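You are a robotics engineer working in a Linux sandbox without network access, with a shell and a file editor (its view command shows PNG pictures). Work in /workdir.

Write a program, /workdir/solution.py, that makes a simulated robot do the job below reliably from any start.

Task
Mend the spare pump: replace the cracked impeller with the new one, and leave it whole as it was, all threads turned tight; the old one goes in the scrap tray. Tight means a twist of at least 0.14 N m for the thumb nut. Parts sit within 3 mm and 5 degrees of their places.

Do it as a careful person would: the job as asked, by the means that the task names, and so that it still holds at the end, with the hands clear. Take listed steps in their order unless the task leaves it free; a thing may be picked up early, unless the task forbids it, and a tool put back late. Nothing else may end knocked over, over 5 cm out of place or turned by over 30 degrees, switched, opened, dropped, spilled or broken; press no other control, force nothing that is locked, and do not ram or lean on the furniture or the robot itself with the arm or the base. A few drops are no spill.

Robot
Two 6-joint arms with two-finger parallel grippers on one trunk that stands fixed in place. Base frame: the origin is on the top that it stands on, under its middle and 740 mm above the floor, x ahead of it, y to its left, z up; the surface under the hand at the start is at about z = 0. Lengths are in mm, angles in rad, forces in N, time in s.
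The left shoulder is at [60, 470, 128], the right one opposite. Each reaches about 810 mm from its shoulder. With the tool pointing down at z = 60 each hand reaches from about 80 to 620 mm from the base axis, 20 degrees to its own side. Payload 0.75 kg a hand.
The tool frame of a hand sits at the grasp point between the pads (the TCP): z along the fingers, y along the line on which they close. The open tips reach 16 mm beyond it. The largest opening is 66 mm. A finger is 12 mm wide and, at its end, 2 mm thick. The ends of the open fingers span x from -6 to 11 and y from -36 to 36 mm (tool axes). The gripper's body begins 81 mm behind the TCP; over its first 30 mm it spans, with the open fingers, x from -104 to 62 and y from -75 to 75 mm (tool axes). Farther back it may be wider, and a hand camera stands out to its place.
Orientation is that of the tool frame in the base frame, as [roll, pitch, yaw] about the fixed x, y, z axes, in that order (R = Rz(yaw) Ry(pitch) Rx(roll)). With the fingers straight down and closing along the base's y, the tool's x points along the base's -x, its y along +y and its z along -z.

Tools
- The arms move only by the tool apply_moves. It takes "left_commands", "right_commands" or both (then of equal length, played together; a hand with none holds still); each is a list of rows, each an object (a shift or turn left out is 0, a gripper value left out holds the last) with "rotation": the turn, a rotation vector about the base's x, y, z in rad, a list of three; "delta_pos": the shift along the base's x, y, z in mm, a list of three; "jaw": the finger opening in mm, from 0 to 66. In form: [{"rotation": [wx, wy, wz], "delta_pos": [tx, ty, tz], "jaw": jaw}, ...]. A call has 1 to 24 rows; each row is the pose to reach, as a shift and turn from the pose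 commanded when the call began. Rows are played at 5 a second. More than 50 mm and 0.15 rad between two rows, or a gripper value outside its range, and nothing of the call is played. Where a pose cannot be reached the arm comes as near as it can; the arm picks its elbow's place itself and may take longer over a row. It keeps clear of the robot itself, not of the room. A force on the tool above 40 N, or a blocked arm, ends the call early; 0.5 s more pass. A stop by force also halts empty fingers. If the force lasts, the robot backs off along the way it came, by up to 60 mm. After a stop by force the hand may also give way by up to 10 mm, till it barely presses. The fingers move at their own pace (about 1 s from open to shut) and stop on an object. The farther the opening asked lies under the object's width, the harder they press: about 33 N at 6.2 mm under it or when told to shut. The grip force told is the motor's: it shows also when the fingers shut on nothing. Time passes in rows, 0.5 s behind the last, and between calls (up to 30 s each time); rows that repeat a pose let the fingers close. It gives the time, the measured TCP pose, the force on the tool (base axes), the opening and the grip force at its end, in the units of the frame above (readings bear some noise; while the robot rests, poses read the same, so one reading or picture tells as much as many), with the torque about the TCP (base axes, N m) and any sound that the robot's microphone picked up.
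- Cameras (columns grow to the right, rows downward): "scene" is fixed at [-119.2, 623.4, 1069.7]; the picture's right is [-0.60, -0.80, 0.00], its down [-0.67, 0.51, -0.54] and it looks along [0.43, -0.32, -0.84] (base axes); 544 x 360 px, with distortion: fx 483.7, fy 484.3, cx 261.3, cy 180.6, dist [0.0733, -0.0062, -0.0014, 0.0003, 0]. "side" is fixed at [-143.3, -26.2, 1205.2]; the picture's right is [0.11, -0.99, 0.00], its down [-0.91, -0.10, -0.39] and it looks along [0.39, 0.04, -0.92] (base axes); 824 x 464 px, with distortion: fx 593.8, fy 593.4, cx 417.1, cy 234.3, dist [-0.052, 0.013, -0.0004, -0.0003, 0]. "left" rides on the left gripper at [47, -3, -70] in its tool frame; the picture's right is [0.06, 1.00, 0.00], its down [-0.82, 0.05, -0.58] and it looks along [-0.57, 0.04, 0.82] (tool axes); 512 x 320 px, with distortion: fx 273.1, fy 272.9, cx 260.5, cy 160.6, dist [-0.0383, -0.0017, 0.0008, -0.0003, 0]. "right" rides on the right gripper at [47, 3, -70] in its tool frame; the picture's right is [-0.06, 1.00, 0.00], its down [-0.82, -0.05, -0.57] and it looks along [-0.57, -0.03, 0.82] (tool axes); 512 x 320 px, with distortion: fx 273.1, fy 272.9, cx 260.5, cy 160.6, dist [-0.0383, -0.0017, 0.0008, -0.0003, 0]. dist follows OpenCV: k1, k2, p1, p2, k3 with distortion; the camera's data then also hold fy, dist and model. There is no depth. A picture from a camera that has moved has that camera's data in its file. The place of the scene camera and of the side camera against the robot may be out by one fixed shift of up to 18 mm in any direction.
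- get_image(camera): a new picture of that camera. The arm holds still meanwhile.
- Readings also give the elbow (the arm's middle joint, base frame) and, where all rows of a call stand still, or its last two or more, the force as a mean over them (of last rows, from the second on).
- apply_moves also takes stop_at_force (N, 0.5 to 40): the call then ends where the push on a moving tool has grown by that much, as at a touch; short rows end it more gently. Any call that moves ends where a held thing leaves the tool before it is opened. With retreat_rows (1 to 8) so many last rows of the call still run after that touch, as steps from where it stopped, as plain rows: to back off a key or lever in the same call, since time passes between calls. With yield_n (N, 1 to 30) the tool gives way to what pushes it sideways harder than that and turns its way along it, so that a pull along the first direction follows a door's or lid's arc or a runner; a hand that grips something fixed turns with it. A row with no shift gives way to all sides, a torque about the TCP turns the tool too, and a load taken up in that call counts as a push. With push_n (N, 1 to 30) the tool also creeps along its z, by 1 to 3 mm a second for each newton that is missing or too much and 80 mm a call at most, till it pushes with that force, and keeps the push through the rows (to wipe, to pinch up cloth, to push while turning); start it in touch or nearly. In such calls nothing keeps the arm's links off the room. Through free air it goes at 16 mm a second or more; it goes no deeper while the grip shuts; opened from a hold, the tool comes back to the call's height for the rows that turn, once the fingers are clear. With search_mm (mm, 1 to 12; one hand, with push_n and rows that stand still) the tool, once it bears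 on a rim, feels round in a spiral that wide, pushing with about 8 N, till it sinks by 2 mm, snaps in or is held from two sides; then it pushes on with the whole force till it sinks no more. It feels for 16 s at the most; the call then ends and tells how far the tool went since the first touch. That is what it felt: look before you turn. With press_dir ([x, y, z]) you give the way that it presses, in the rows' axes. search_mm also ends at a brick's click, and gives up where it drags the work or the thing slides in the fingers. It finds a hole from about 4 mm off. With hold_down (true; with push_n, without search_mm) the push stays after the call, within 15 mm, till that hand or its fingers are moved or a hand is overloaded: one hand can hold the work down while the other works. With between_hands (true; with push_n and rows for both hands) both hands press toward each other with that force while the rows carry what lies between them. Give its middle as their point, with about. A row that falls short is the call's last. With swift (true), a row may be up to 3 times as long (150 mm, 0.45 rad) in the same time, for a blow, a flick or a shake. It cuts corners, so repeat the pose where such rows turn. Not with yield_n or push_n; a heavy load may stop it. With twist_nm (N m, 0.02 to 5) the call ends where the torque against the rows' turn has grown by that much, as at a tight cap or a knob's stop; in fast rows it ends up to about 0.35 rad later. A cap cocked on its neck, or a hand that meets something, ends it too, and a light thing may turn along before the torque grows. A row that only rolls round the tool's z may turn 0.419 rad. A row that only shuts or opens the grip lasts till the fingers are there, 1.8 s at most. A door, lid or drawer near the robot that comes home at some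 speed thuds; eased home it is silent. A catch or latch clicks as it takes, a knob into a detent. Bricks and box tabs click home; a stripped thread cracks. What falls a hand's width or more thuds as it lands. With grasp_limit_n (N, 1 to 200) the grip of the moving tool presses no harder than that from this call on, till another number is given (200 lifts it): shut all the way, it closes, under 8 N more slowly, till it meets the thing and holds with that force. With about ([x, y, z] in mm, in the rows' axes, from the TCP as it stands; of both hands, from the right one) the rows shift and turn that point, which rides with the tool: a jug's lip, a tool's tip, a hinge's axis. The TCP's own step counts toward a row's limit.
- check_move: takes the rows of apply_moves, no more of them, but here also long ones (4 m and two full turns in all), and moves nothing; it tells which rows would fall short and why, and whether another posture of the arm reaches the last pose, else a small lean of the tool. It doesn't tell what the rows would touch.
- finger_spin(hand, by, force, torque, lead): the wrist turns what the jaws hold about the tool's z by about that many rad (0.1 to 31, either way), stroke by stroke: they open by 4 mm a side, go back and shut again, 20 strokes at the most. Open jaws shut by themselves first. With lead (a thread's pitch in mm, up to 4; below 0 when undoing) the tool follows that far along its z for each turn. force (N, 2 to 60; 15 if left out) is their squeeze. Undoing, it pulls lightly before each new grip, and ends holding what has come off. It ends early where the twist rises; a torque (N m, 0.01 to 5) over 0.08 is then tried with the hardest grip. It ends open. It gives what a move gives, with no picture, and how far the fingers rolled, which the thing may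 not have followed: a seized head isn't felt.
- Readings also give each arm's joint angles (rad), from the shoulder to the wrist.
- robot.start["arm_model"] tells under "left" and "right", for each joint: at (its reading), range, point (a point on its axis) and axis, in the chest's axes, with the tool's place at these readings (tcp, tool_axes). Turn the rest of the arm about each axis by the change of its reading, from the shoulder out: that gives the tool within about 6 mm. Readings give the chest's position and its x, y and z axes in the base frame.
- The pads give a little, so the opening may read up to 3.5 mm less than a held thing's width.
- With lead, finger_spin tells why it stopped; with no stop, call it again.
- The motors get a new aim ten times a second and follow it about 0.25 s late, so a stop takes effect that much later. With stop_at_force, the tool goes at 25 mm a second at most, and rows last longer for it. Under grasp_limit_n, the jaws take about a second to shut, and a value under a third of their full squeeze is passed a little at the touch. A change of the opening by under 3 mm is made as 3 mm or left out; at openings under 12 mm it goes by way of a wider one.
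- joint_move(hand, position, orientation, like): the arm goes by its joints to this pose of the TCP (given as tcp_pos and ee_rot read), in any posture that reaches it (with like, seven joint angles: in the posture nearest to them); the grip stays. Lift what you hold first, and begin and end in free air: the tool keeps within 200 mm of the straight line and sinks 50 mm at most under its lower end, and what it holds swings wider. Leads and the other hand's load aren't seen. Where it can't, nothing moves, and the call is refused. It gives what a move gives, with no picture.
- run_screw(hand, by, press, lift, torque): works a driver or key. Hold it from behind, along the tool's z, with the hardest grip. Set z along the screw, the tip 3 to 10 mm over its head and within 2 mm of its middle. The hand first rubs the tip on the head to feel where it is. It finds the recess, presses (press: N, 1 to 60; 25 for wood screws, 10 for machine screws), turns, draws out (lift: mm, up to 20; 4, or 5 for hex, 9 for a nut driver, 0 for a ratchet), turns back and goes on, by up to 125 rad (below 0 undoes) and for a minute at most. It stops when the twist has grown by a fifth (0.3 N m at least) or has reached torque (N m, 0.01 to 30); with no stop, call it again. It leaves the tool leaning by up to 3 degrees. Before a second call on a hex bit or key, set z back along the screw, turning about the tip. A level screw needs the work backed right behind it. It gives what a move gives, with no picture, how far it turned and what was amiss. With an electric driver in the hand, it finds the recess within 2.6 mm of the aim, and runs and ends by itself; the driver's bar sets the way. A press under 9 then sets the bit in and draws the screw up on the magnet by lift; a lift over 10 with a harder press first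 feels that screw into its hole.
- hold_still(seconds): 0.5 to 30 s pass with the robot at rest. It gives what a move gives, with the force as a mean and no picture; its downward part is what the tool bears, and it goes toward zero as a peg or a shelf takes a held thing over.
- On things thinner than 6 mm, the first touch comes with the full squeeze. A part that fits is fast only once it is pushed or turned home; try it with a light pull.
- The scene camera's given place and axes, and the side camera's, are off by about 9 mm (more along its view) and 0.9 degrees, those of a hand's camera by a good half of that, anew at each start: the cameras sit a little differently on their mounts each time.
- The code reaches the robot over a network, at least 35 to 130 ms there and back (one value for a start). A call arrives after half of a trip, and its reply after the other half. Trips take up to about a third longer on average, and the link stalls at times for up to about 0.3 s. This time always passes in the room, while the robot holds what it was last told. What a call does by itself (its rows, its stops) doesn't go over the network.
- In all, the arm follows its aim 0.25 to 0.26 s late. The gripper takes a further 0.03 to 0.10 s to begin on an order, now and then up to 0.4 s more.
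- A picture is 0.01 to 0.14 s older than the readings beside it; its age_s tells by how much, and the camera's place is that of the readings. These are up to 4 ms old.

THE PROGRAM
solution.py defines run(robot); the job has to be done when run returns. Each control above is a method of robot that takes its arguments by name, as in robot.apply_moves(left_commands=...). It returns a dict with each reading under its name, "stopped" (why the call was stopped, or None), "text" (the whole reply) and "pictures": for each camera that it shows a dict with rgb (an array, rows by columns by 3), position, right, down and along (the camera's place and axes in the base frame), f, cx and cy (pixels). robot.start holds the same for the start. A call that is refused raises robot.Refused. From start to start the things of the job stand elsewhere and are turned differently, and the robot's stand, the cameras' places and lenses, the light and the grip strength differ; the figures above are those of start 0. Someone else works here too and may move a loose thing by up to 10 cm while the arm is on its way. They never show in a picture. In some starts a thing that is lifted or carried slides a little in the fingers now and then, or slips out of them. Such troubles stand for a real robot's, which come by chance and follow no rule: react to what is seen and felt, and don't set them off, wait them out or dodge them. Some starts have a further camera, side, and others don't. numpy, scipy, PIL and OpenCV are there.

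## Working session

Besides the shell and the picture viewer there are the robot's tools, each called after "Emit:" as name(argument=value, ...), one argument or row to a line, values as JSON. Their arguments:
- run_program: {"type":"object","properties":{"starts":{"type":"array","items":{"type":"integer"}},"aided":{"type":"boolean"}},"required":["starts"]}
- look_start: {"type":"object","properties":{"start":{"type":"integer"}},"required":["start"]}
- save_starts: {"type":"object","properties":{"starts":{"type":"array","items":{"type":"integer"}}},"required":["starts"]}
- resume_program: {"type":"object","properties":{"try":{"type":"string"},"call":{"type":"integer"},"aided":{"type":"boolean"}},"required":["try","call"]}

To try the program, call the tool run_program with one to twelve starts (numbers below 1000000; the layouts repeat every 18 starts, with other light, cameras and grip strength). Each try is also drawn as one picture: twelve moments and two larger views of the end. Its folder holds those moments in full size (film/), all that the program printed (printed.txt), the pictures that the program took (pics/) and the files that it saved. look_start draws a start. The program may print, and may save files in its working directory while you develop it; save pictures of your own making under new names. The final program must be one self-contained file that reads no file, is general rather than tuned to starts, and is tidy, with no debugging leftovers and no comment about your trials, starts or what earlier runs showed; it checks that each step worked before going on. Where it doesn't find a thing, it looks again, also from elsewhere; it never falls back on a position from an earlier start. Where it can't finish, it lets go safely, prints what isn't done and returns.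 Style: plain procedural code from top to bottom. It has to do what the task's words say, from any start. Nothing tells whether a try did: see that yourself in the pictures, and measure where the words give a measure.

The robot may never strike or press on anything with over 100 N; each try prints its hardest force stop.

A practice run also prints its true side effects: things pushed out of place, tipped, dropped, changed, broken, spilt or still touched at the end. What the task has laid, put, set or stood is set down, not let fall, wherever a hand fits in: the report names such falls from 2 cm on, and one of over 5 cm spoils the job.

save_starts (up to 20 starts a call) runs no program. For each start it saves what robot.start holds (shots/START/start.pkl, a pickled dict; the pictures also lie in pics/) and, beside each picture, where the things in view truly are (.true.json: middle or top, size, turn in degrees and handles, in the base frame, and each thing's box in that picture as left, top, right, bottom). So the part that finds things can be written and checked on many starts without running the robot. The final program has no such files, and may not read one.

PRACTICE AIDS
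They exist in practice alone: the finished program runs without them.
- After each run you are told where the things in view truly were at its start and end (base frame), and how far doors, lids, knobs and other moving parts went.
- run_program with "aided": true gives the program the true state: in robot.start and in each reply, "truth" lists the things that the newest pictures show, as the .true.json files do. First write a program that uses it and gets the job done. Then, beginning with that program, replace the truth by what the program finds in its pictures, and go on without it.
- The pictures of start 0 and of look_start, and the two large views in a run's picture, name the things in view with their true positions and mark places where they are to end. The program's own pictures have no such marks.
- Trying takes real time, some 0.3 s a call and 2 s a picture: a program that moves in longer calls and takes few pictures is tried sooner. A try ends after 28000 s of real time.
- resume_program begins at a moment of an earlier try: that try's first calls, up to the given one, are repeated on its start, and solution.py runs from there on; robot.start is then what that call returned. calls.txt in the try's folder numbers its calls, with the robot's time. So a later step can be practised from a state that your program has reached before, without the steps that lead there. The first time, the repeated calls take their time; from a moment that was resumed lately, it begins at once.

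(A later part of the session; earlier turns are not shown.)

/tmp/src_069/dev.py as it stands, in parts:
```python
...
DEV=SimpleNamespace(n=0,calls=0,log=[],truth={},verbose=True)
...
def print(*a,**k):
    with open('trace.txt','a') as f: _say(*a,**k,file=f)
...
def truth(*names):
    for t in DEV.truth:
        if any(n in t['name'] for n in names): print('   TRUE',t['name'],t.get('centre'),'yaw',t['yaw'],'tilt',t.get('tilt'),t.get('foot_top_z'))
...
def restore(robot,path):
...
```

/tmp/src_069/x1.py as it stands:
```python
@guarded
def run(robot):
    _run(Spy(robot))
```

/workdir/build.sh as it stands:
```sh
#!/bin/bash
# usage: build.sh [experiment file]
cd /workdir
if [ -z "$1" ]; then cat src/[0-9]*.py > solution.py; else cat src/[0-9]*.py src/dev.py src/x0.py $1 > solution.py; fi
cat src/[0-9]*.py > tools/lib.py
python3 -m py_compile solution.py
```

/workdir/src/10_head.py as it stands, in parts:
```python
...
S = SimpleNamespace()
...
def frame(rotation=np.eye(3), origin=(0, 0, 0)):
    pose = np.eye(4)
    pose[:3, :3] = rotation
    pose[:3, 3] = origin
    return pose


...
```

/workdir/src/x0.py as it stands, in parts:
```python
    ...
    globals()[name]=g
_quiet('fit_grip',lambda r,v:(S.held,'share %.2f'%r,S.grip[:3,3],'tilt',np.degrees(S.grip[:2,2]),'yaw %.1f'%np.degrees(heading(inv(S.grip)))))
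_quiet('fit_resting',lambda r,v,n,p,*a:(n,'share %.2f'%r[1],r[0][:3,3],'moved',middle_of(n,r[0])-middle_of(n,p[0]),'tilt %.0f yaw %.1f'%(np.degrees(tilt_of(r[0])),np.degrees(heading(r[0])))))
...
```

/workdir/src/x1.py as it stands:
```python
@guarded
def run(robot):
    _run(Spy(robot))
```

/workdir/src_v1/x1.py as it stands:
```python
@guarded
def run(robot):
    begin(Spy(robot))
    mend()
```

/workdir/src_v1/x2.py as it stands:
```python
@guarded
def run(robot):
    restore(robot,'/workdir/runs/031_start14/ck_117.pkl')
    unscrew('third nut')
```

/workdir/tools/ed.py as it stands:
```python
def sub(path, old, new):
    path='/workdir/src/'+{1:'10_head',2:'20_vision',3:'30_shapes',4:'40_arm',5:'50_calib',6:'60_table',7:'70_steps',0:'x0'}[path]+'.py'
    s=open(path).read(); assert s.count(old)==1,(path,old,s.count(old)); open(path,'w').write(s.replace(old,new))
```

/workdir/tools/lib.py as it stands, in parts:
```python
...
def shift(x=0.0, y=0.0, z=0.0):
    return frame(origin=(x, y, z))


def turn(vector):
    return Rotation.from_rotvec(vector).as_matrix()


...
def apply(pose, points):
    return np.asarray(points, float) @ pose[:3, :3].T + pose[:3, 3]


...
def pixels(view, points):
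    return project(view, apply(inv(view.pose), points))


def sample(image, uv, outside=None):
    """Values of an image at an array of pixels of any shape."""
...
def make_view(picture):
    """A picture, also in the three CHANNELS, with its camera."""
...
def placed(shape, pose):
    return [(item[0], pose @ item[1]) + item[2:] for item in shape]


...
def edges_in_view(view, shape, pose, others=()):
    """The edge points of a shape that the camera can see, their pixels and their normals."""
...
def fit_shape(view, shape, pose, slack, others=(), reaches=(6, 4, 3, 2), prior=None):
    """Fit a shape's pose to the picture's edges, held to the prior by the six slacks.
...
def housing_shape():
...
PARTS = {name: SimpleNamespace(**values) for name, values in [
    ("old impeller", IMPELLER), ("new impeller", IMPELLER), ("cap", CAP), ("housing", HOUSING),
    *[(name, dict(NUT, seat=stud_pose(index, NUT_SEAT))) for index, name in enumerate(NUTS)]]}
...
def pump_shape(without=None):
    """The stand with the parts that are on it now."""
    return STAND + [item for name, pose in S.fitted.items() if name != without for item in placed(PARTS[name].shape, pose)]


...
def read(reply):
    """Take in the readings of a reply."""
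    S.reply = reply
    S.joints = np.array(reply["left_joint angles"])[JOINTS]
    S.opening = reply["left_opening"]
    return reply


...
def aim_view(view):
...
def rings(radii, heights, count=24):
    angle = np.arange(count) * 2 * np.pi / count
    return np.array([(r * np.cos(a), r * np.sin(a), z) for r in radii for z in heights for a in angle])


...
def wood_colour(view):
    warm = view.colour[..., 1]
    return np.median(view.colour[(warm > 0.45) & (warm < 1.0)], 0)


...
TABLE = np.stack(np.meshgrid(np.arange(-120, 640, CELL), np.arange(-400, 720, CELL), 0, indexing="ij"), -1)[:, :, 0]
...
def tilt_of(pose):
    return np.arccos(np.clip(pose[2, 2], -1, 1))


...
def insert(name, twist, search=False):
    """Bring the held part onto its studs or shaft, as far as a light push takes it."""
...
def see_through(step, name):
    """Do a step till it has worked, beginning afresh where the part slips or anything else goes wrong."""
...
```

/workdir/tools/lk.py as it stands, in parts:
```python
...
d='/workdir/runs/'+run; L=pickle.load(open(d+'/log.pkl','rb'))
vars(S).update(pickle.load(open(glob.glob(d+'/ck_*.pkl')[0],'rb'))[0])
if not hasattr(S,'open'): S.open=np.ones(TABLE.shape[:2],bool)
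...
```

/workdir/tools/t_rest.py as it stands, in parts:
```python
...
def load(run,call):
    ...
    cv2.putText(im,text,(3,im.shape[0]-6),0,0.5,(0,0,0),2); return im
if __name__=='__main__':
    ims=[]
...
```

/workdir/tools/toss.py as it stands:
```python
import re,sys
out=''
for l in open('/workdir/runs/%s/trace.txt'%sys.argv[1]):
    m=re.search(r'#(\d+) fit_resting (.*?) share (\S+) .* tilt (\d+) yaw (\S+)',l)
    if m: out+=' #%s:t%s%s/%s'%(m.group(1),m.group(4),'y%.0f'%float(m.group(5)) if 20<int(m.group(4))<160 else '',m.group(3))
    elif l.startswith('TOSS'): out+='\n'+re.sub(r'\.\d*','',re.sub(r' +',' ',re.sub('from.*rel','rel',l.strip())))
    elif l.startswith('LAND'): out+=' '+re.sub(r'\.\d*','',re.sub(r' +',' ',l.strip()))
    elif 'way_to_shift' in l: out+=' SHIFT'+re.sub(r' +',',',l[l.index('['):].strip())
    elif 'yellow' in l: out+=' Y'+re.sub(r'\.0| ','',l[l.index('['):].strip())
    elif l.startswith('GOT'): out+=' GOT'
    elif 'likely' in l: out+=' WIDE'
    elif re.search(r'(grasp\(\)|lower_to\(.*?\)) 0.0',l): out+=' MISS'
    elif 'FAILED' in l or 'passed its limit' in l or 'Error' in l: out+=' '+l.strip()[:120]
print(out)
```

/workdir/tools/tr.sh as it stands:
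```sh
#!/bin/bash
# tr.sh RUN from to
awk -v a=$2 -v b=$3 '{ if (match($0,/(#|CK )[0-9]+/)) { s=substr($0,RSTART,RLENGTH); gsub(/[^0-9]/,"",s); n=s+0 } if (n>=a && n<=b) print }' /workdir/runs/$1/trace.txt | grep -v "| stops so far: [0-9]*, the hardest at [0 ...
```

```bash
cd /workdir && cat src/x2.py; sed -n 38,46p src/x4.py; cat tools/mk4.sh; tail -12 runs/069_start49/calls.txt | cut -c1-150; grep -n "left the tool" runs/069_start49/calls.txt | cut -c1-200
```

```text
import re
@guarded
def run(robot):
    restore(robot,'/workdir/runs/051_start19/ck_461.pkl')
    DEV.verbose=False; S.correction=frame()
    travel(hand_at([40,200,260],0),30)
    base=arm(S.aim)[0]
    def rows(poses):
        out=[]
        for p in poses:
            d=difference(arm(joints_at(p))[0],base); out.append({'rotation':d[:3].tolist(),'delta_pos':d[3:].tolist()})
        return out
    for slant in (0,0.78):
      for tw in (0,1.0,1.57,2.3):
        line=''
        for y in (60,75,90,105,120,140):
            zs=list(np.arange(260,21,-14))
            poses=[slanted(hand_at([0,y,z],tw),slant) for z in zs]
            try: r=robot.check_move(left_commands=rows(poses))
            except Exception as e: line+=' %d:X'%y; continue
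            m=re.search(r'fall short: rows? (\d+)',r['text'])
            z=zs[int(m.group(1))-1] if m else 22
            line+=' %d:%s(%.0f)'%(y,z if m else 'ok',clearance(np.array([0,y,z]),tw,np.array(S.posts),slant))
        print('slant',slant,'twist',tw,line)
                if all(norm(np.array(c[:2])-middle_of(o,p)[:2])>8 for o,p in S.places.items() if o!=name): print('LAND',np.round(c),'rel',np.round(apply(inv(S.pump),c)),'tilt',tl)
            find_again(name)
        except Failed as e:
            print('drop',name,e)
            if not isinstance(e,Slipped): alive.remove(name)
            try: let_go()
            except Failed: pass
            S.held=None
            if not alive: break
#!/bin/bash
# mk4.sh RUN CK SEED ROUNDS NAMES
( echo "CK='/workdir/runs/$1/ck_$2.pkl'; SEED=$3; ROUNDS=$4; NAMES=${5:-NUTS}; LOW=${6:-None}; RANGE=(0,1)"; cat /workdir/src/x4.py ) > /tmp/x.py; /workdir/build.sh /tmp/x.py
374 624.3 s apply_moves
375 624.3 s get_image
376 626.9 s apply_moves
377 628.4 s apply_moves
378 629.8 s apply_moves
379 630.8 s apply_moves
380 631.5 s apply_moves
381 631.6 s get_image
382 634.1 s apply_moves
383 635.6 s apply_moves
384 636.8 s apply_moves
385 639.0 s apply_moves
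```

```bash
cd /workdir && cat > src/x2.py <<'EOF'
@guarded
def run(robot):
    restore(robot,'/workdir/runs/069_start49/ck_368.pkl')
    DEV.verbose=False; S.correction=frame()
    truth('new imp')
    see_through(push_on,'new impeller')
    print('OK')
EOF
./build.sh src/x2.py
```

```text
(no output)
```

Emit:
resume_program(
  try="069_start49",
  call=368,
  aided=true,
)

```text
start 49: the program ran to its end; ended at 743 s after 99 calls; force stops 0; side effects: none; picture: runs/070_start49/film.png
truly, at the start (base frame, mm): new impeller middle [10.0, 244.0, 11.0], turned 152.0 degrees; pump housing middle [145.0, 150.0, 117.0], turned -90.0 degrees; thumb nut middle [198.0, 150.0, 132.0], turned -90.0 degrees; thumb nut middle [130.0, 194.0, 132.0], turned -90.0 degrees; thumb nut middle [130.0, 106.0, 132.0], turned -90.0 degrees; scrap top [135.0, -70.0, 4.0], turned -90.0 degrees; leaflet middle [387.0, 385.0, 133.0], turned -77.0 degrees
truly, at the end (base frame, mm): new impeller middle [150.0, 150.0, 96.0], turned 180.0 degrees; pump housing middle [326.0, 46.0, 34.0], turned -72.0 degrees; shaft cap middle [263.0, 247.0, 6.0], turned 115.0 degrees; thumb nut middle [141.0, 281.0, 8.0], turned 138.0 degrees; thumb nut middle [276.0, 177.0, 8.0], turned -90.0 degrees; thumb nut middle [210.0, 284.0, 8.0], turned -124.0 degrees; cracked impeller middle [124.0, -47.0, 15.0], turned -65.0 degrees; scrap top [133.0, -66.0, 4.0], turned -86.0 degrees; scrap tray middle [133.0, -66.0, 14.0], turned -86.0 degrees; leaflet middle [387.0, 385.0, 133.0], turned -77.0 degrees
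```

```bash
cd /workdir && tools/tr.sh 070_start49 368 470 200 | grep -v "roll\|line_up" | head -50
```

```text
CK 368 == push_on new impeller 
 #370 fit_resting new impeller share 0.77 [141.1 8.42 21.95] moved [-0.86 -0.35 0. ] tilt 137 yaw 174.9
CK 370 == put_right new impeller 
 #370 way_to_shift [-14.74 -0.9 0. 0. 0.78]
 #376 fit_resting new impeller share 0.78 [142.2 8.75 21.92] moved [1.09 0.33 0. ] tilt 138 yaw 175.2
 #392 t648 feel_down(19.24,) 4.1 hand [-126.03 29.71 34.63] lean [ 0.15 -0.27] yaw-21.5 F [0.2, -0.6, 14.9] Tz 0.09 jaw 47.2 lead [ 0.7 0. -6.2]
 #400 fit_resting new impeller share 0.78 [ 10.43 179.09 21.95] moved [-3.59 4.11 0. ] tilt 137 yaw -71.1
CK 400 == put_right new impeller 
 #400 way_to_shift [25. 1.44 0.78 -0.63 -0.63]
 #405 fit_resting new impeller share 0.61 [ 7.98 178.78 21.99] moved [-2.45 -0.31 0. ] tilt 137 yaw -71.3
 #420 t686 feel_down(18.6,) 2.9 hand [-134.97 28.71 29.89] lean [34.18 2.09] yaw-176.5 F [-2.0, 2.4, 12.4] Tz 0.15 jaw 47.2 lead [-1.5 -3.2 -5.4]
 #427 fit_resting new impeller share 0.96 [ 18.57 177.38 -0.03] moved [6.83 0.81 0. ] tilt 0 yaw 48.7
 #433 fit_resting new impeller share 0.89 [ 18.07 177.26 0.21] moved [-0.51 -0.12 0. ] tilt 0 yaw 48.6
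 #437 t708 lower_to(30.21,) 1.0 hand [-119.7 30.98 30.77] lean [-0.06 -0.31] yaw138.1 F [-0.3, -1.2, 2.0] Tz -0.02 jaw 30.1 lead [ 0.4 -3.3 -1.4]
 #438 t709 grasp() 1.0 hand [-119.68 31.17 30.18] lean [-0.05 -0.2 ] yaw138.1 F [0.5, -0.2, 4.4] Tz 0.0 jaw 15.0 lead [ 0.4 -3.5 -0.8]
 #444 fit_grip new impeller share 0.94 [-0.36 0.05 29.24] tilt [-0.24 0.04] yaw -90.4
 #447 fit_grip new impeller share 0.91 [-0.34 0.08 29.12] tilt [-0.33 0.1 ] yaw -90.6
 #453 t729 feel_down(102.5,) 0.7 hand [ -0.07 -0.54 132.34] lean [ 0.27 -0.24] yaw-2.9 F [-1.7, -1.6, 10.1] Tz 0.03 jaw 15.0 lead [ 2.3 -1.1 -2.9]
 #467 on_seat new impeller rise 0.3189994791202082 shares [0.89 0.92 0.62 0.6 0.48 0.33 0.21 0.23 0.18]
OK
```

```bash
cd /workdir && cat tools/ts.sh; tools/mk4.sh 060_start42 465 1 8 "['housing']"
```

```text
#!/bin/bash
python3 /workdir/tools/toss.py $1 | sed 's/LAND \[[^]]*-72[0-9]\] rel \[[^]]*\] tilt [0-9]*/OFF/g; s/<- .*run run//; s/ #[0-9]*:t0\/1\.[0-9]*/./g; s/WIDE\( WIDE\)\{3,\}/WIDE*/g'; date
```

Emit:
resume_program(
  try="060_start42",
  call=465,
  aided=true,
)

```text
start 42: the program ran to its end; ended at 983 s after 57 calls; force stops 0; side effects: none; picture: runs/071_start42/film.png
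truly, at the start (base frame, mm): new impeller middle [318.0, 285.0, 11.0], turned -131.0 degrees; pump housing middle [195.0, 100.0, 117.0], turned -90.0 degrees; thumb nut middle [248.0, 100.0, 132.0], turned -90.0 degrees; thumb nut middle [180.0, 144.0, 132.0], turned -90.0 degrees; thumb nut middle [180.0, 56.0, 132.0], turned -90.0 degrees; scrap top [185.0, -120.0, 4.0], turned -90.0 degrees; leaflet middle [508.0, 426.0, 133.0], turned -87.0 degrees
truly, at the end (base frame, mm): new impeller middle [200.0, 100.0, 96.0], turned 179.0 degrees; pump housing middle [264.0, 94.0, 114.0], turned -95.0 degrees; thumb nut middle [201.0, 231.0, 8.0], turned 162.0 degrees; thumb nut middle [68.0, 126.0, 8.0], turned 60.0 degrees; thumb nut middle [129.0, 237.0, 8.0], turned -165.0 degrees; cracked impeller middle [179.0, -100.0, 15.0], turned -90.0 degrees; scrap top [185.0, -120.0, 4.0], turned -90.0 degrees; scrap tray middle [185.0, -120.0, 14.0], turned -90.0 degrees
```

```bash
cd /workdir && tools/ts.sh 071_start42; grep -v "roll\|line_up" runs/071_start42/trace.txt | cut -c1-200 | head -40; ls runs/071_start42/pics | grep png | tr '\n' ' '
```

```text
 #469:t0/0.91 #472:t0/0.84 GOT
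TOSS 0 housing rel [ 70 3 166] LAND [264 94 114] rel [ 60 -10 114] tilt 42 #494:t0/0.21 WIDE WIDE WIDE #505:t0/0.23 WIDE #510:t0/0.30 WIDE WIDE #519:t0/0.47 #519 FAILED the housing was not found  find_again locate
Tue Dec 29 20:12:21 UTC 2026
   #469 fit_resting housing share 0.91 [395.14 104.65   0.06] moved [-0.04 -0.09  0.  ] tilt 0 yaw 21.5
   #472 fit_resting housing share 0.84 [395.33 104.85   0.33] moved [0.19 0.2  0.  ] tilt 0 yaw 21.5
   #479 t772 lower_to(63.33,) 1.0 hand [192.43   0.31  63.66] lean [ 0.12 -0.58] yaw-0.1 F [-0.5, -0.4, 2.4] Tz 0.01 jaw 37.6 lead [ 2.6 -0.3 -5.4]
   #480 t773 grasp() 1.0 hand [193.48   1.12  61.53] lean [ 0.43 -0.36] yaw-0.1 F [-2.4, 3.4, 1.8] Tz 0.02 jaw 22.7 lead [ 1.6 -1.1 -3.2]
GOT housing
TOSS 0 housing from [273.83 106.93 166.32] rel [ 70.33   3.02 166.32]
LAND [264.  94. 114.] rel [ 60. -10. 114.] tilt 42
CK 489 == find_again housing housing
SLIP housing at [275.11 107.27 168.18] rel [71.61  3.34]
   #494 fit_resting housing share 0.21 [276.66 110.29  16.99] moved [1.55 3.02 0.  ] tilt 0 yaw 117.3
   likely housing []
   likely housing []
   likely housing [array([162.  , 121.69])]
   #505 fit_resting housing share 0.23 [166.91 115.94  82.99] moved [ 4.91 -5.75  0.  ] tilt 0 yaw -42.3
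   likely housing [array([ 195.01, -119.48])]
   #510 fit_resting housing share 0.30 [ 193.01 -120.65    3.99] moved [-2.   -1.18  0.  ] tilt 0 yaw -151.7
   likely housing []
   likely housing [array([-18.4,  -7.7])]
   #519 fit_resting housing share 0.47 [-13.73   9.71  -0.  ] moved [ 4.66 17.4  -0.  ] tilt 0 yaw -75.7
   #519 FAILED the housing was not found <- <module> run run find_again locate
drop housing the housing was not found
CK 519 == let_go 
520_left.png 524_left.png 527_left.png 543_scene.png 544_left.png 549_left.png 552_left.png 555_left.png 559_left.png 561_left.png 564_left.png 567_left.png 570_left.png 573_left.png 577_left.png 
```

```bash
cd /workdir && python3 - <<'EOF'
from PIL import Image
d='runs/071_start42/pics/'
n=['549_left','552_left','555_left','559_left']
im=Image.new('RGB',(1024,640))
for i,k in enumerate(n): im.paste(Image.open(d+k+'.png'),(512*(i%2),320*(i//2)))
im.save('view/a.png')
EOF
```

```text
(no output)
```

View /workdir/view/a.png

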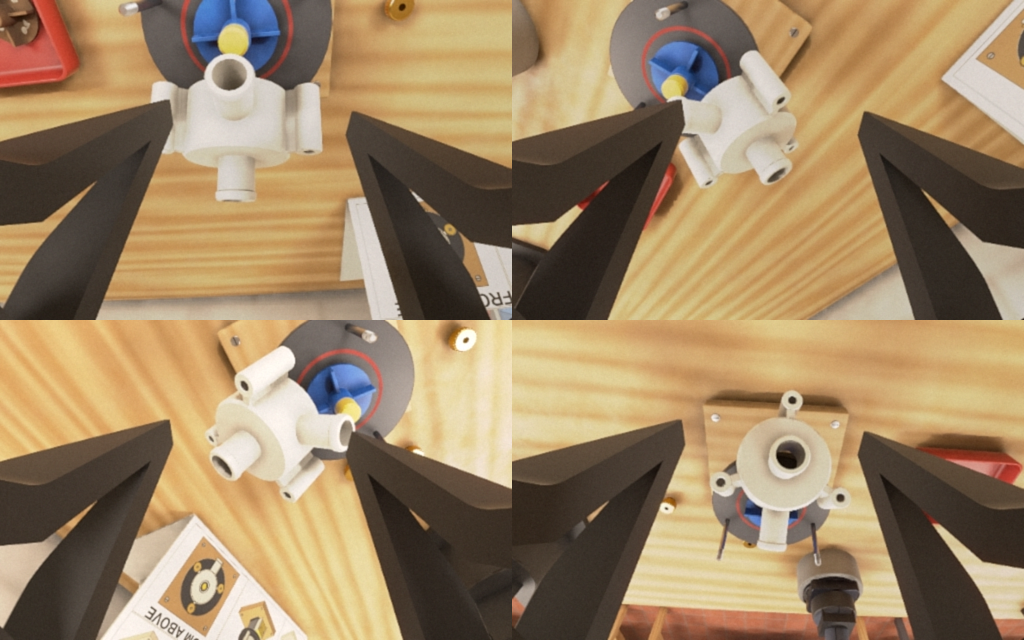

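```bash
cd /workdir && tools/mk4.sh 060_start42 465 None 6 "['housing']"
```

```text
(no output)
```

Emit:
resume_program(
  try="060_start42",
  call=465,
  aided=true,
)

```text
start 42: the program ran to its end; ended at 984 s after 66 calls; force stops 0; side effects: none; picture: runs/072_start42/film.png
truly, at the start (base frame, mm): new impeller middle [318.0, 285.0, 11.0], turned -131.0 degrees; pump housing middle [195.0, 100.0, 117.0], turned -90.0 degrees; thumb nut middle [248.0, 100.0, 132.0], turned -90.0 degrees; thumb nut middle [180.0, 144.0, 132.0], turned -90.0 degrees; thumb nut middle [180.0, 56.0, 132.0], turned -90.0 degrees; scrap top [185.0, -120.0, 4.0], turned -90.0 degrees; leaflet middle [508.0, 426.0, 133.0], turned -87.0 degrees
truly, at the end (base frame, mm): new impeller middle [200.0, 100.0, 96.0], turned 179.0 degrees; pump housing middle [265.0, 100.0, 113.0], turned -102.0 degrees; shaft cap middle [200.0, 100.0, 114.0], turned -90.0 degrees; thumb nut middle [201.0, 231.0, 8.0], turned 162.0 degrees; thumb nut middle [68.0, 126.0, 8.0], turned 60.0 degrees; thumb nut middle [129.0, 237.0, 8.0], turned -165.0 degrees; cracked impeller middle [179.0, -100.0, 15.0], turned -90.0 degrees; scrap top [185.0, -120.0, 4.0], turned -90.0 degrees; scrap tray middle [185.0, -120.0, 14.0], turned -90.0 degrees
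```

Emit:
resume_program(
  try="060_start42",
  call=465,
  aided=true,
)

```text
start 42: the program ran to its end; ended at 790 s after 30 calls; force stops 0; side effects: none; picture: runs/073_start42/film.png
truly, at the start (base frame, mm): new impeller middle [318.0, 285.0, 11.0], turned -131.0 degrees; pump housing middle [195.0, 100.0, 117.0], turned -90.0 degrees; thumb nut middle [248.0, 100.0, 132.0], turned -90.0 degrees; thumb nut middle [180.0, 144.0, 132.0], turned -90.0 degrees; thumb nut middle [180.0, 56.0, 132.0], turned -90.0 degrees; scrap top [185.0, -120.0, 4.0], turned -90.0 degrees; leaflet middle [508.0, 426.0, 133.0], turned -87.0 degrees
truly, at the end (base frame, mm): new impeller middle [200.0, 100.0, 96.0], turned 179.0 degrees; pump housing middle [196.0, 94.0, 117.0], turned -83.0 degrees; shaft cap middle [200.0, 100.0, 114.0], turned -90.0 degrees; thumb nut middle [201.0, 231.0, 8.0], turned 162.0 degrees; thumb nut middle [68.0, 126.0, 8.0], turned 60.0 degrees; thumb nut middle [129.0, 237.0, 8.0], turned -165.0 degrees; cracked impeller middle [179.0, -100.0, 15.0], turned -90.0 degrees; scrap top [185.0, -120.0, 4.0], turned -90.0 degrees; scrap tray middle [185.0, -120.0, 14.0], turned -90.0 degrees
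```

Emit:
resume_program(
  try="060_start42",
  call=465,
  aided=true,
)

```text
start 42: the program ran to its end; ended at 989 s after 64 calls; force stops 0; side effects: none; picture: runs/074_start42/film.png
truly, at the start (base frame, mm): new impeller middle [318.0, 285.0, 11.0], turned -131.0 degrees; pump housing middle [195.0, 100.0, 117.0], turned -90.0 degrees; thumb nut middle [248.0, 100.0, 132.0], turned -90.0 degrees; thumb nut middle [180.0, 144.0, 132.0], turned -90.0 degrees; thumb nut middle [180.0, 56.0, 132.0], turned -90.0 degrees; scrap top [185.0, -120.0, 4.0], turned -90.0 degrees; leaflet middle [508.0, 426.0, 133.0], turned -87.0 degrees
truly, at the end (base frame, mm): new impeller middle [200.0, 100.0, 96.0], turned 179.0 degrees; pump housing middle [343.0, 105.0, 31.0], turned -169.0 degrees; shaft cap middle [200.0, 100.0, 114.0], turned -90.0 degrees; thumb nut middle [201.0, 231.0, 8.0], turned 162.0 degrees; thumb nut middle [68.0, 126.0, 8.0], turned 60.0 degrees; thumb nut middle [129.0, 237.0, 8.0], turned -165.0 degrees; cracked impeller middle [179.0, -100.0, 15.0], turned -90.0 degrees; scrap top [185.0, -120.0, 4.0], turned -90.0 degrees; scrap tray middle [185.0, -120.0, 14.0], turned -90.0 degrees
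```

Emit:
resume_program(
  try="060_start42",
  call=465,
  aided=true,
)

```text
start 42: the program ran to its end; ended at 789 s after 29 calls; force stops 0; side effects: none; picture: runs/075_start42/film.png
truly, at the start (base frame, mm): new impeller middle [318.0, 285.0, 11.0], turned -131.0 degrees; pump housing middle [195.0, 100.0, 117.0], turned -90.0 degrees; thumb nut middle [248.0, 100.0, 132.0], turned -90.0 degrees; thumb nut middle [180.0, 144.0, 132.0], turned -90.0 degrees; thumb nut middle [180.0, 56.0, 132.0], turned -90.0 degrees; scrap top [185.0, -120.0, 4.0], turned -90.0 degrees; leaflet middle [508.0, 426.0, 133.0], turned -87.0 degrees
truly, at the end (base frame, mm): new impeller middle [200.0, 100.0, 96.0], turned 180.0 degrees; pump housing middle [175.0, 90.0, 124.0], turned -27.0 degrees; thumb nut middle [201.0, 231.0, 8.0], turned 162.0 degrees; thumb nut middle [68.0, 126.0, 8.0], turned 60.0 degrees; thumb nut middle [129.0, 237.0, 8.0], turned -165.0 degrees; cracked impeller middle [179.0, -100.0, 15.0], turned -90.0 degrees; scrap top [185.0, -120.0, 4.0], turned -90.0 degrees; scrap tray middle [185.0, -120.0, 14.0], turned -90.0 degrees
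```

```bash
cd /workdir && for r in 072 073 074 075; do tools/ts.sh ${r}_start42 | cut -c1-260; done
```

```text
 #469:t0/0.91 #472:t0/0.84 GOT
TOSS 0 housing rel [ 62 2 161] LAND [265 100 113] rel [ 61 -4 113] tilt 43 #494:t0/0.20 WIDE WIDE WIDE #506:t0/0.22 WIDE #511:t0/0.31 WIDE WIDE #524:t0/0.40 #528:t0/0.24 #528 FAILED the housing was not found  find_again locate
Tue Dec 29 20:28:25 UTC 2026
 #469:t0/0.91 #472:t0/0.83 GOT
TOSS 0 housing rel [ -0 1 152] LAND [196 94 117] rel [ -8 -9 117] tilt 0 #492 FAILED the pump does not show where it was <- run find_again on_seat sight_pump
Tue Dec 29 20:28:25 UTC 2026
 #469:t0/0.91 #472:t0/0.88 GOT
TOSS 0 housing rel [154 2 167] LAND [343 105 31] rel [139 0 31] tilt 140 #493:t0/0.23 WIDE* #510:t0/0.26 #516:t0/0.53 WIDE WIDE #526:t0/0.45 #526 FAILED the housing was not found  find_again locate
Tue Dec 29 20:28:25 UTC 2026
 #469:t0/0.91 #472:t0/0.85 GOT
TOSS 0 housing rel [ 0 -0 153] LAND [175 90 124] rel [-29 -13 124] tilt 15 #491 FAILED the pump does not show where it was <- run find_again on_seat sight_pump
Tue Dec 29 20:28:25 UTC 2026
```

```bash
cd /workdir && rm -rf /tmp/src_075 && cp -r src /tmp/src_075 && cat tools/ed.py && python3 - <<'EOF'
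import pickle,sys; sys.path.insert(0,'tools')
from lib import *
np.set_printoptions(precision=1,suppress=True)
for r in ('071','072','074'):
    L=pickle.load(open(f'runs/{r}_start42/log.pkl','rb'))
    print(r,[(l['call'],np.round(l['pic']['position']).astype(int).tolist()) for l in L])
print([t for t in L[-1]['truth'] if 'housing' in t['name']])
EOF
grep -h "fit_resting housing" runs/06[09]_*/trace.txt | awk '{print $5}' | sort -n | head -12 | tr '\n' ' '
```

```text
def sub(path, old, new):
    path='/workdir/src/'+{1:'10_head',2:'20_vision',3:'30_shapes',4:'40_arm',5:'50_calib',6:'60_table',7:'70_steps',0:'x0'}[path]+'.py'
    s=open(path).read(); assert s.count(old)==1,(path,old,s.count(old)); open(path,'w').write(s.replace(old,new))
071 [(469, [293, 90, 251]), (472, [349, 96, 171]), (494, [173, 114, 259]), (497, [218, 193, 285]), (500, [227, 15, 286]), (503, [376, 108, 278]), (505, [257, 83, 328]), (508, [152, 222, 361]), (510, [162, -19, 250]), (513, [124, -6, 353]), (516, [331, 87, 358]), (519, [170, -84, 244])]
072 [(469, [294, 90, 249]), (472, [350, 96, 172]), (494, [161, 118, 258]), (497, [211, 194, 285]), (500, [218, 16, 288]), (503, [367, 106, 276]), (506, [217, 34, 248]), (509, [149, 219, 361]), (511, [166, -18, 253]), (516, [124, -1, 361]), (520, [330, 84, 362]), (524, [173, -83, 250]), (528, [152, -131, 247])]
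074 [(469, [294, 90, 249]), (472, [350, 97, 171]), (493, [250, 104, 246]), (497, [288, 187, 286]), (500, [324, 13, 289]), (504, [455, 129, 279]), (507, [150, 222, 363]), (510, [116, 20, 250]), (516, [195, 3, 246]), (519, [124, -7, 358]), (522, [331, 84, 354]), (526, [8, 205, 250])]
[{'name': 'pump housing', 'centre': [343.0, 105.0, 31.0], 'size': [103.0, 121.0, 68.0], 'yaw': -169.0, 'tilt': 140, 'foot_top_z': [-44.0, 106.0]}]
0.09 0.14 0.19 0.21 0.22 0.40 0.52 0.60 0.64 0.66 0.66 0.67 
```

```bash
cd /workdir && python3 - <<'EOF'
import pickle,sys; sys.path.insert(0,'tools')
from lib import *
from PIL import Image
ims=[]
for r,idx in (('073',[-1]),('075',[-1]),('074',[3,4,5,6])):
    L=pickle.load(open(f'runs/{r}_start42/log.pkl','rb')) 
    for i in idx: ims.append(L[i]['pic']['rgb'])
Image.fromarray(np.vstack([np.hstack(ims[:3]),np.hstack(ims[3:])])).save('view/a.png')
EOF
```

```text
(no output)
```

View /workdir/view/a.png

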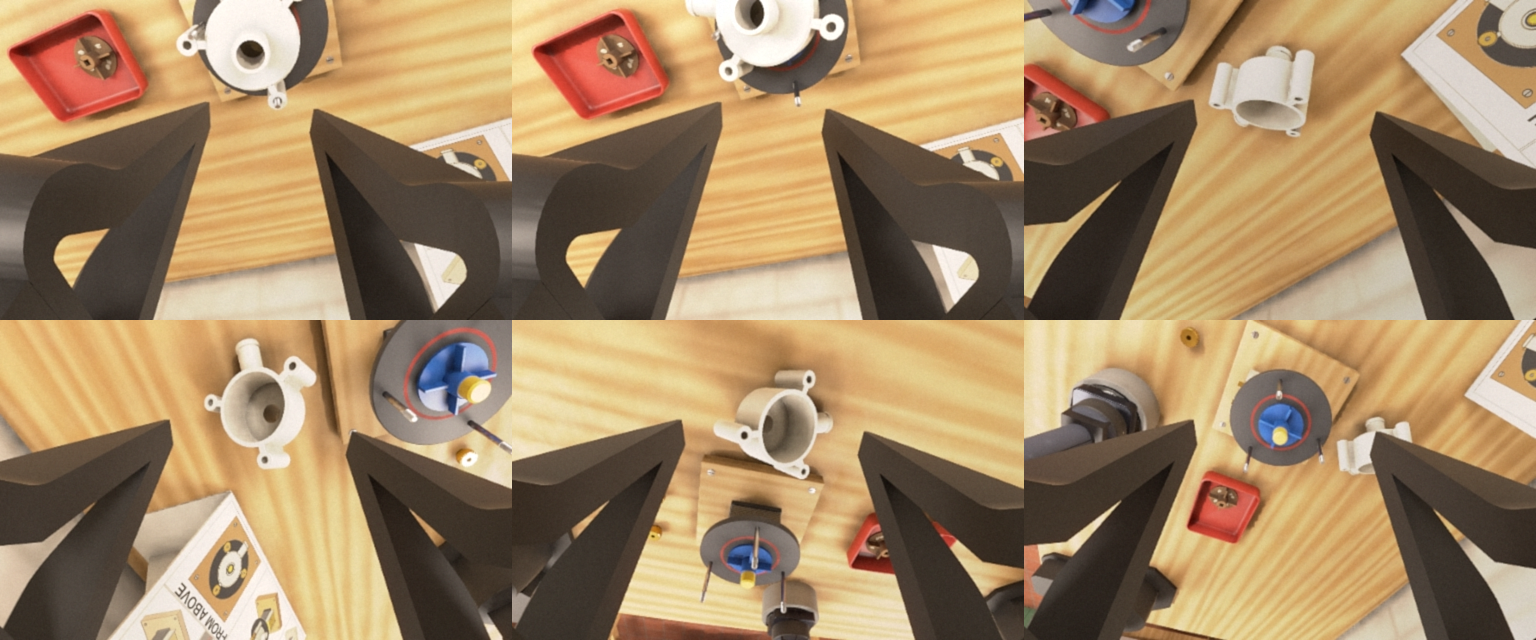

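```bash
cd /workdir/tools && cat > /tmp/e2.py <<'EOF'
from ed import sub
sub(3,'''def housing_shape():
    here = frame()
    outlet = frame(turn([0, -np.pi / 2, 0]), (0, 0, 17))
''','''def housing_shape(lying=False):
    here = frame()
    outlet = frame(turn([0, -np.pi / 2, 0]), (0, 0, 17))
''')
sub(3,'''("sides", outlet, 10.6, 38, 54, 6)]
''','''("sides", outlet, 10.6, 38, 54, 6)]
    shape += [("far", here, 35, 0, 60), ("sides", here, 11.4, 42, 60, 6), ("top", here, 11.4, 67.8, 24),
              ("top", outlet, 10.6, 63, 24)] * lying
''')
sub(3,'''                  ("ring", boss, 3.6, 40.1, 10)]
''','''                  ("ring", boss, 3.6, 40.1, 10)]
        shape += [("far", boss, 7.82, 0, 16), ("ring", boss, 3.6, 0, 10)] * lying
''')
sub(3,'''               middle=0, pads=53, tilts=[])''','''               lying=housing_shape(True), middle=24, pads=53, tilts=[])''')
sub(2,'''def hidden(points, eye, shape):''','''def rings(radii, heights, count=24):
    angle = np.arange(count) * 2 * np.pi / count
    return np.array([(r * np.cos(a), r * np.sin(a), z) for r in radii for z in heights for a in angle])


def hull(shape):
    """Points round both ends of each of a shape's drums."""
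    return np.vstack([apply(item[1], rings(item[2:3], item[3:], 12)) for item in shape if item[0] == "drum"])


def hidden(points, eye, shape):''')
sub(5,'''def rings(radii, heights, count=24):
    angle = np.arange(count) * 2 * np.pi / count
    return np.array([(r * np.cos(a), r * np.sin(a), z) for r in radii for z in heights for a in angle])


''','')
EOF
python3 - < /tmp/e2.py; cd .. && ./build.sh src/x1.py && cat > tools/free.py <<'EOF'
import sys,pickle,glob,time; sys.path.insert(0,'/workdir/tools')
from lib import *
import lib
from PIL import Image
np.set_printoptions(precision=2,suppress=True,linewidth=200)
def has_colour(name, colour):
    bright, warm, green = np.moveaxis(colour, -1, 0)
    if name == "housing":
        return (bright > S.wood[0] - 0.45) & (warm < S.wood[1] - 0.25) & (warm > -0.2)
    if name == "new impeller":
        return warm < -0.05
    return (bright + 3 * green < S.wood[0] + 3 * S.wood[2] - 0.1) & (warm > 0.2) & (green > -0.12)
def likely_poses(views, name, near, radius):
    item, random = PARTS[name], np.random.default_rng(0)
    points = hull(item.shape) - [0, 0, item.middle]
    masks = [np.where(view.blind, 0.5, cv2.blur(has_colour(name, view.colour).astype(np.float32), (7, 7))) for view in views]
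    def cover(points):
        return np.mean([sample(mask, pixels(view, points), 0.5) for view, mask in zip(views, masks)], (0, -1))
    spots = TABLE[::3, ::3][S.open[::3, ::3]]
    spots = spots[norm(spots[:, :2] - near[:2], axis=1) < radius]
    spots = np.vstack([spots + [0, 0, z] for z in range(10, 170, 12)])
    ball = 0.45 * item.radius * np.vstack([np.eye(3), -np.eye(3)])
    c=cover(spots[:, None] + ball)
    place = spots[c.argmax()]; print('centre',place,c.max())
    turns, places = Rotation.random(3000, random), np.tile(place, (3000, 1))
    for size in np.geomspace(0.3, 0.02, 14):
        turns = Rotation.from_rotvec(random.normal(0, size, places.shape)) * turns
        places = places + random.normal(0, 25 * size, places.shape)
        c=cover(points @ turns.inv().as_matrix() + places[:, None])
        best = np.repeat(np.argsort(-c)[:100], 8)
        turns, places = turns[best], places[best]
    print('cover',c.max())
    return frame(turns[0].as_matrix(), places[0]) @ shift(z=-item.middle), masks
def views_of(run,calls):
    d='/workdir/runs/'+run; L=pickle.load(open(d+'/log.pkl','rb'))
    vars(S).update(pickle.load(open(glob.glob(d+'/ck_*.pkl')[0],'rb'))[0])
    if not hasattr(S,'open'): S.open=np.ones(TABLE.shape[:2],bool)
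    V=[]
    for c in calls:
        l=min(L,key=lambda l:abs(l['call']-int(c))); vars(S).update(l['state'])
        v=make_view(l['pic']); v.joints,v.opening,v.held=S.joints,S.opening,[]; aim_view(v); v.raw=l['pic']['rgb']; V.append(v)
    return V
if __name__=='__main__':
  rows=[]
  for run,calls,near in (('071_start42',(497,500,503,494),(275,107)),('072_start42',(497,500,503,494),(265,105)),('074_start42',(497,500,504,493),(355,105))):
    V=views_of(run,calls); name='housing'
    t=time.time(); p,M=likely_poses(V[:3],name,np.array(near),150)
    print(run,apply(p,[0,0,34]),np.degrees(tilt_of(p)).round(),'%.1fs'%(time.time()-t))
    row=[]
    for v,m in zip(V,M+[None]):
        shape=placed(PARTS[name].lying,shift(z=-24))
        q,share=fit_shape(v,shape,p@shift(z=24),[0.1]*3+[5]*3,placed(pump_shape(),S.pump),(10,6,4,3,2))
        print('   share %.2f'%share,apply(q,[0,0,10]),q[:3,2],'%.0f'%np.degrees(tilt_of(q)))
        im=v.raw.copy()
        if m is not None and v is V[0]: im=(np.dstack([m]*3)*255).astype(np.uint8)
        for u in edges_in_view(v,shape,q)[1]: cv2.circle(im,tuple(np.round(u).astype(int).tolist()),0,(255,0,0),-1)
        row.append(im[:220,80:440])
    rows.append(np.hstack(row))
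  Image.fromarray(np.vstack(rows)).save('/workdir/view/a.png')
EOF
OMP_NUM_THREADS=1 python3 tools/free.py
```

```text
centre [264. 104.  94.] 0.995642
cover 0.89049923
071_start42 [247.97  99.15  84.31] 43.0 0.4s
   share 0.23 [246.59  96.46  82.11] [0.6  0.06 0.8 ] 37
   share 0.23 [247.02 105.32  75.18] [ 0.55 -0.19  0.81] 36
   share 0.34 [252.22  98.67  88.68] [ 0.63 -0.02  0.77] 39
   share 0.23 [249.4   98.43  86.03] [ 0.62 -0.02  0.79] 38
centre [252. 116. 118.] 1.0
cover 0.89467454
072_start42 [258.95 109.2   90.46] 83.0 0.4s
   share 0.15 [262.06 106.33  92.85] [0.94 0.31 0.15] 81
   share 0.32 [257.39 114.33  78.18] [0.97 0.21 0.12] 83
   share 0.22 [269.51 106.25 103.45] [0.94 0.22 0.26] 75
   share 0.24 [258.41 108.88  99.83] [0.95 0.15 0.27] 74
centre [348.  80.  10.] 0.96936786
cover 0.84483093
074_start42 [358.09  99.55   1.99] 79.0 0.4s
   share 0.32 [350.91  99.75   6.49] [ 0.94 -0.3   0.17] 80
   share 0.18 [359.6  104.36  -5.26] [ 0.91 -0.37  0.18] 79
   share 0.21 [361.15 102.4    7.29] [ 0.96 -0.26  0.1 ] 84
   share 0.30 [356.26 101.79  -2.13] [ 0.92 -0.29  0.25] 75
```

View /workdir/view/a.png

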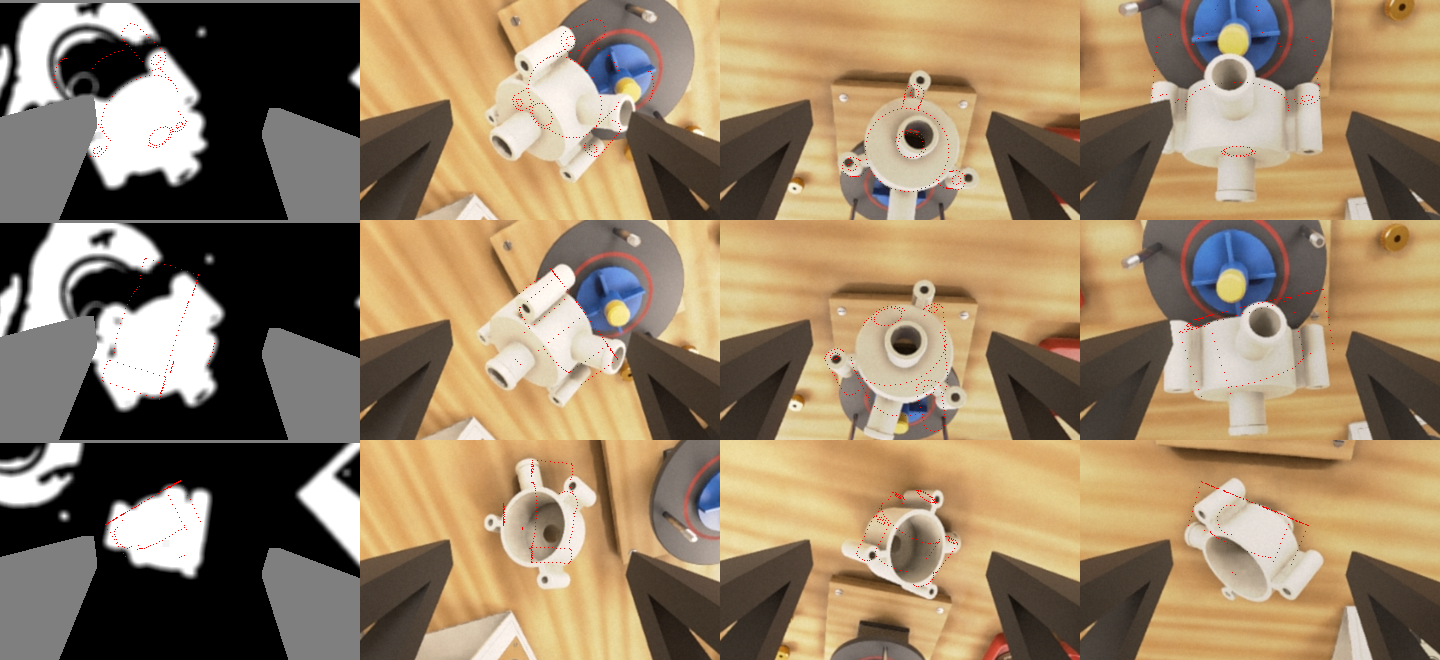

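```bash
cd /workdir && python3 - <<'EOF'
s=open('tools/free.py').read()
a=s.index('def has_colour'); b=s.index('def views_of')
s=s[:a]+'''def colour_map(view, name):
    """For each pixel: 1 where it has a large part's colour, -1 where it has not, and 0 where it is in doubt."""
    bright, warm, green = np.moveaxis(view.colour - wood_colour(view), -1, 0)
    if name == "housing":
        votes = np.minimum((-0.2 - warm) / 0.1, np.clip((bright + 0.35) / 0.25, -0.3, 1)), (warm + 0.8) / 0.1
    elif name == "new impeller":
        votes = (-0.65 - warm) / 0.1,
    else:
        votes = (-0.15 - bright - 3 * green) / 0.15, (warm + 0.4) / 0.1, (green + 0.2) / 0.05
    return (np.clip(np.min(votes, 0), -1, 1) * (1 - view.blind)).astype(np.float32)
def likely_poses(views, name, near, radius):
    item, random = PARTS[name], np.random.default_rng(0)
    points = hull(item.shape) - [0, 0, item.middle]
    maps = [colour_map(view, name) for view in views]
    def overlap(points):
        total = 0
        for view, image in zip(views, maps):
            silhouette = np.zeros(image.shape, np.uint8)
            for drum in np.round(pixels(view, points)).astype(np.int32).reshape(-1, 24, 2):
                cv2.fillConvexPoly(silhouette, cv2.convexHull(drum), 1)
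            total += cv2.mean(image, silhouette)[0] * cv2.countNonZero(silhouette)
        return total
    spots = TABLE[::3, ::3][S.open[::3, ::3]]
    spots = spots[norm(spots[:, :2] - near[:2], axis=1) < radius]
    spots = np.vstack([spots + [0, 0, z] for z in range(10, 170, 12)])
    ball = 0.6 * item.radius * Rotation.random(40, random).apply([0, 0, 1])
    c=sum(sample(image, pixels(view, spots[:, None] + ball), 0).sum(1) for view, image in zip(views, maps))
    place = spots[c.argmax()]; print('centre',place,c.max())
    turns, places = Rotation.random(1500, random), np.tile(place, (1500, 1))
    for size in np.geomspace(0.25, 0.02, 16):
        turns = Rotation.from_rotvec(random.normal(0, size, places.shape)) * turns
        places = places + random.normal(0, 25 * size, places.shape)
        c=np.array([overlap(moved) for moved in points @ turns.inv().as_matrix() + places[:, None]])
        best = np.repeat(np.argsort(-c)[:100], 5)
        turns, places = turns[best], places[best]
    print('cover',c.max())
    return frame(turns[0].as_matrix(), places[0]) @ shift(z=-item.middle), [(m+1)/2 for m in maps]
'''+s[b:]
open('tools/free.py','w').write(s)
EOF
OMP_NUM_THREADS=1 python3 tools/free.py
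```

```text
centre [252.  92.  82.] 98.68936
cover 30057.486710458994
071_start42 [270.72  97.1  110.08] 42.0 4.2s
   share 0.76 [270.25  97.67 110.97] [ 0.67 -0.06  0.74] 42
   share 0.75 [270.81  96.64 110.98] [ 0.68 -0.05  0.74] 43
   share 0.77 [272.03  96.68 110.9 ] [ 0.67 -0.05  0.74] 42
   share 0.58 [270.2   96.95 109.42] [ 0.74 -0.06  0.67] 48
centre [264. 104.  82.] 106.735634
cover 29982.577017724514
072_start42 [271.05 102.   110.42] 41.0 4.3s
   share 0.70 [271.74 102.7  109.68] [ 0.69 -0.02  0.72] 44
   share 0.77 [270.9  101.65 110.71] [ 0.68 -0.    0.73] 43
   share 0.82 [273.33 101.78 110.75] [ 0.68 -0.    0.73] 43
   share 0.63 [269.56 102.04 112.11] [ 0.74 -0.03  0.67] 48
centre [348. 104.  34.] 93.100494
cover 14650.475110650063
074_start42 [344.75 113.41  30.96] 141.0 4.1s
   share 0.73 [345.41 114.79  33.63] [-0.33  0.55 -0.77] 140
   share 0.63 [344.17 111.11  36.52] [-0.43  0.55 -0.71] 136
   share 0.77 [347.89 113.36  33.53] [-0.32  0.55 -0.77] 140
   share 0.55 [343.85 113.84  36.  ] [-0.37  0.55 -0.74] 138
```

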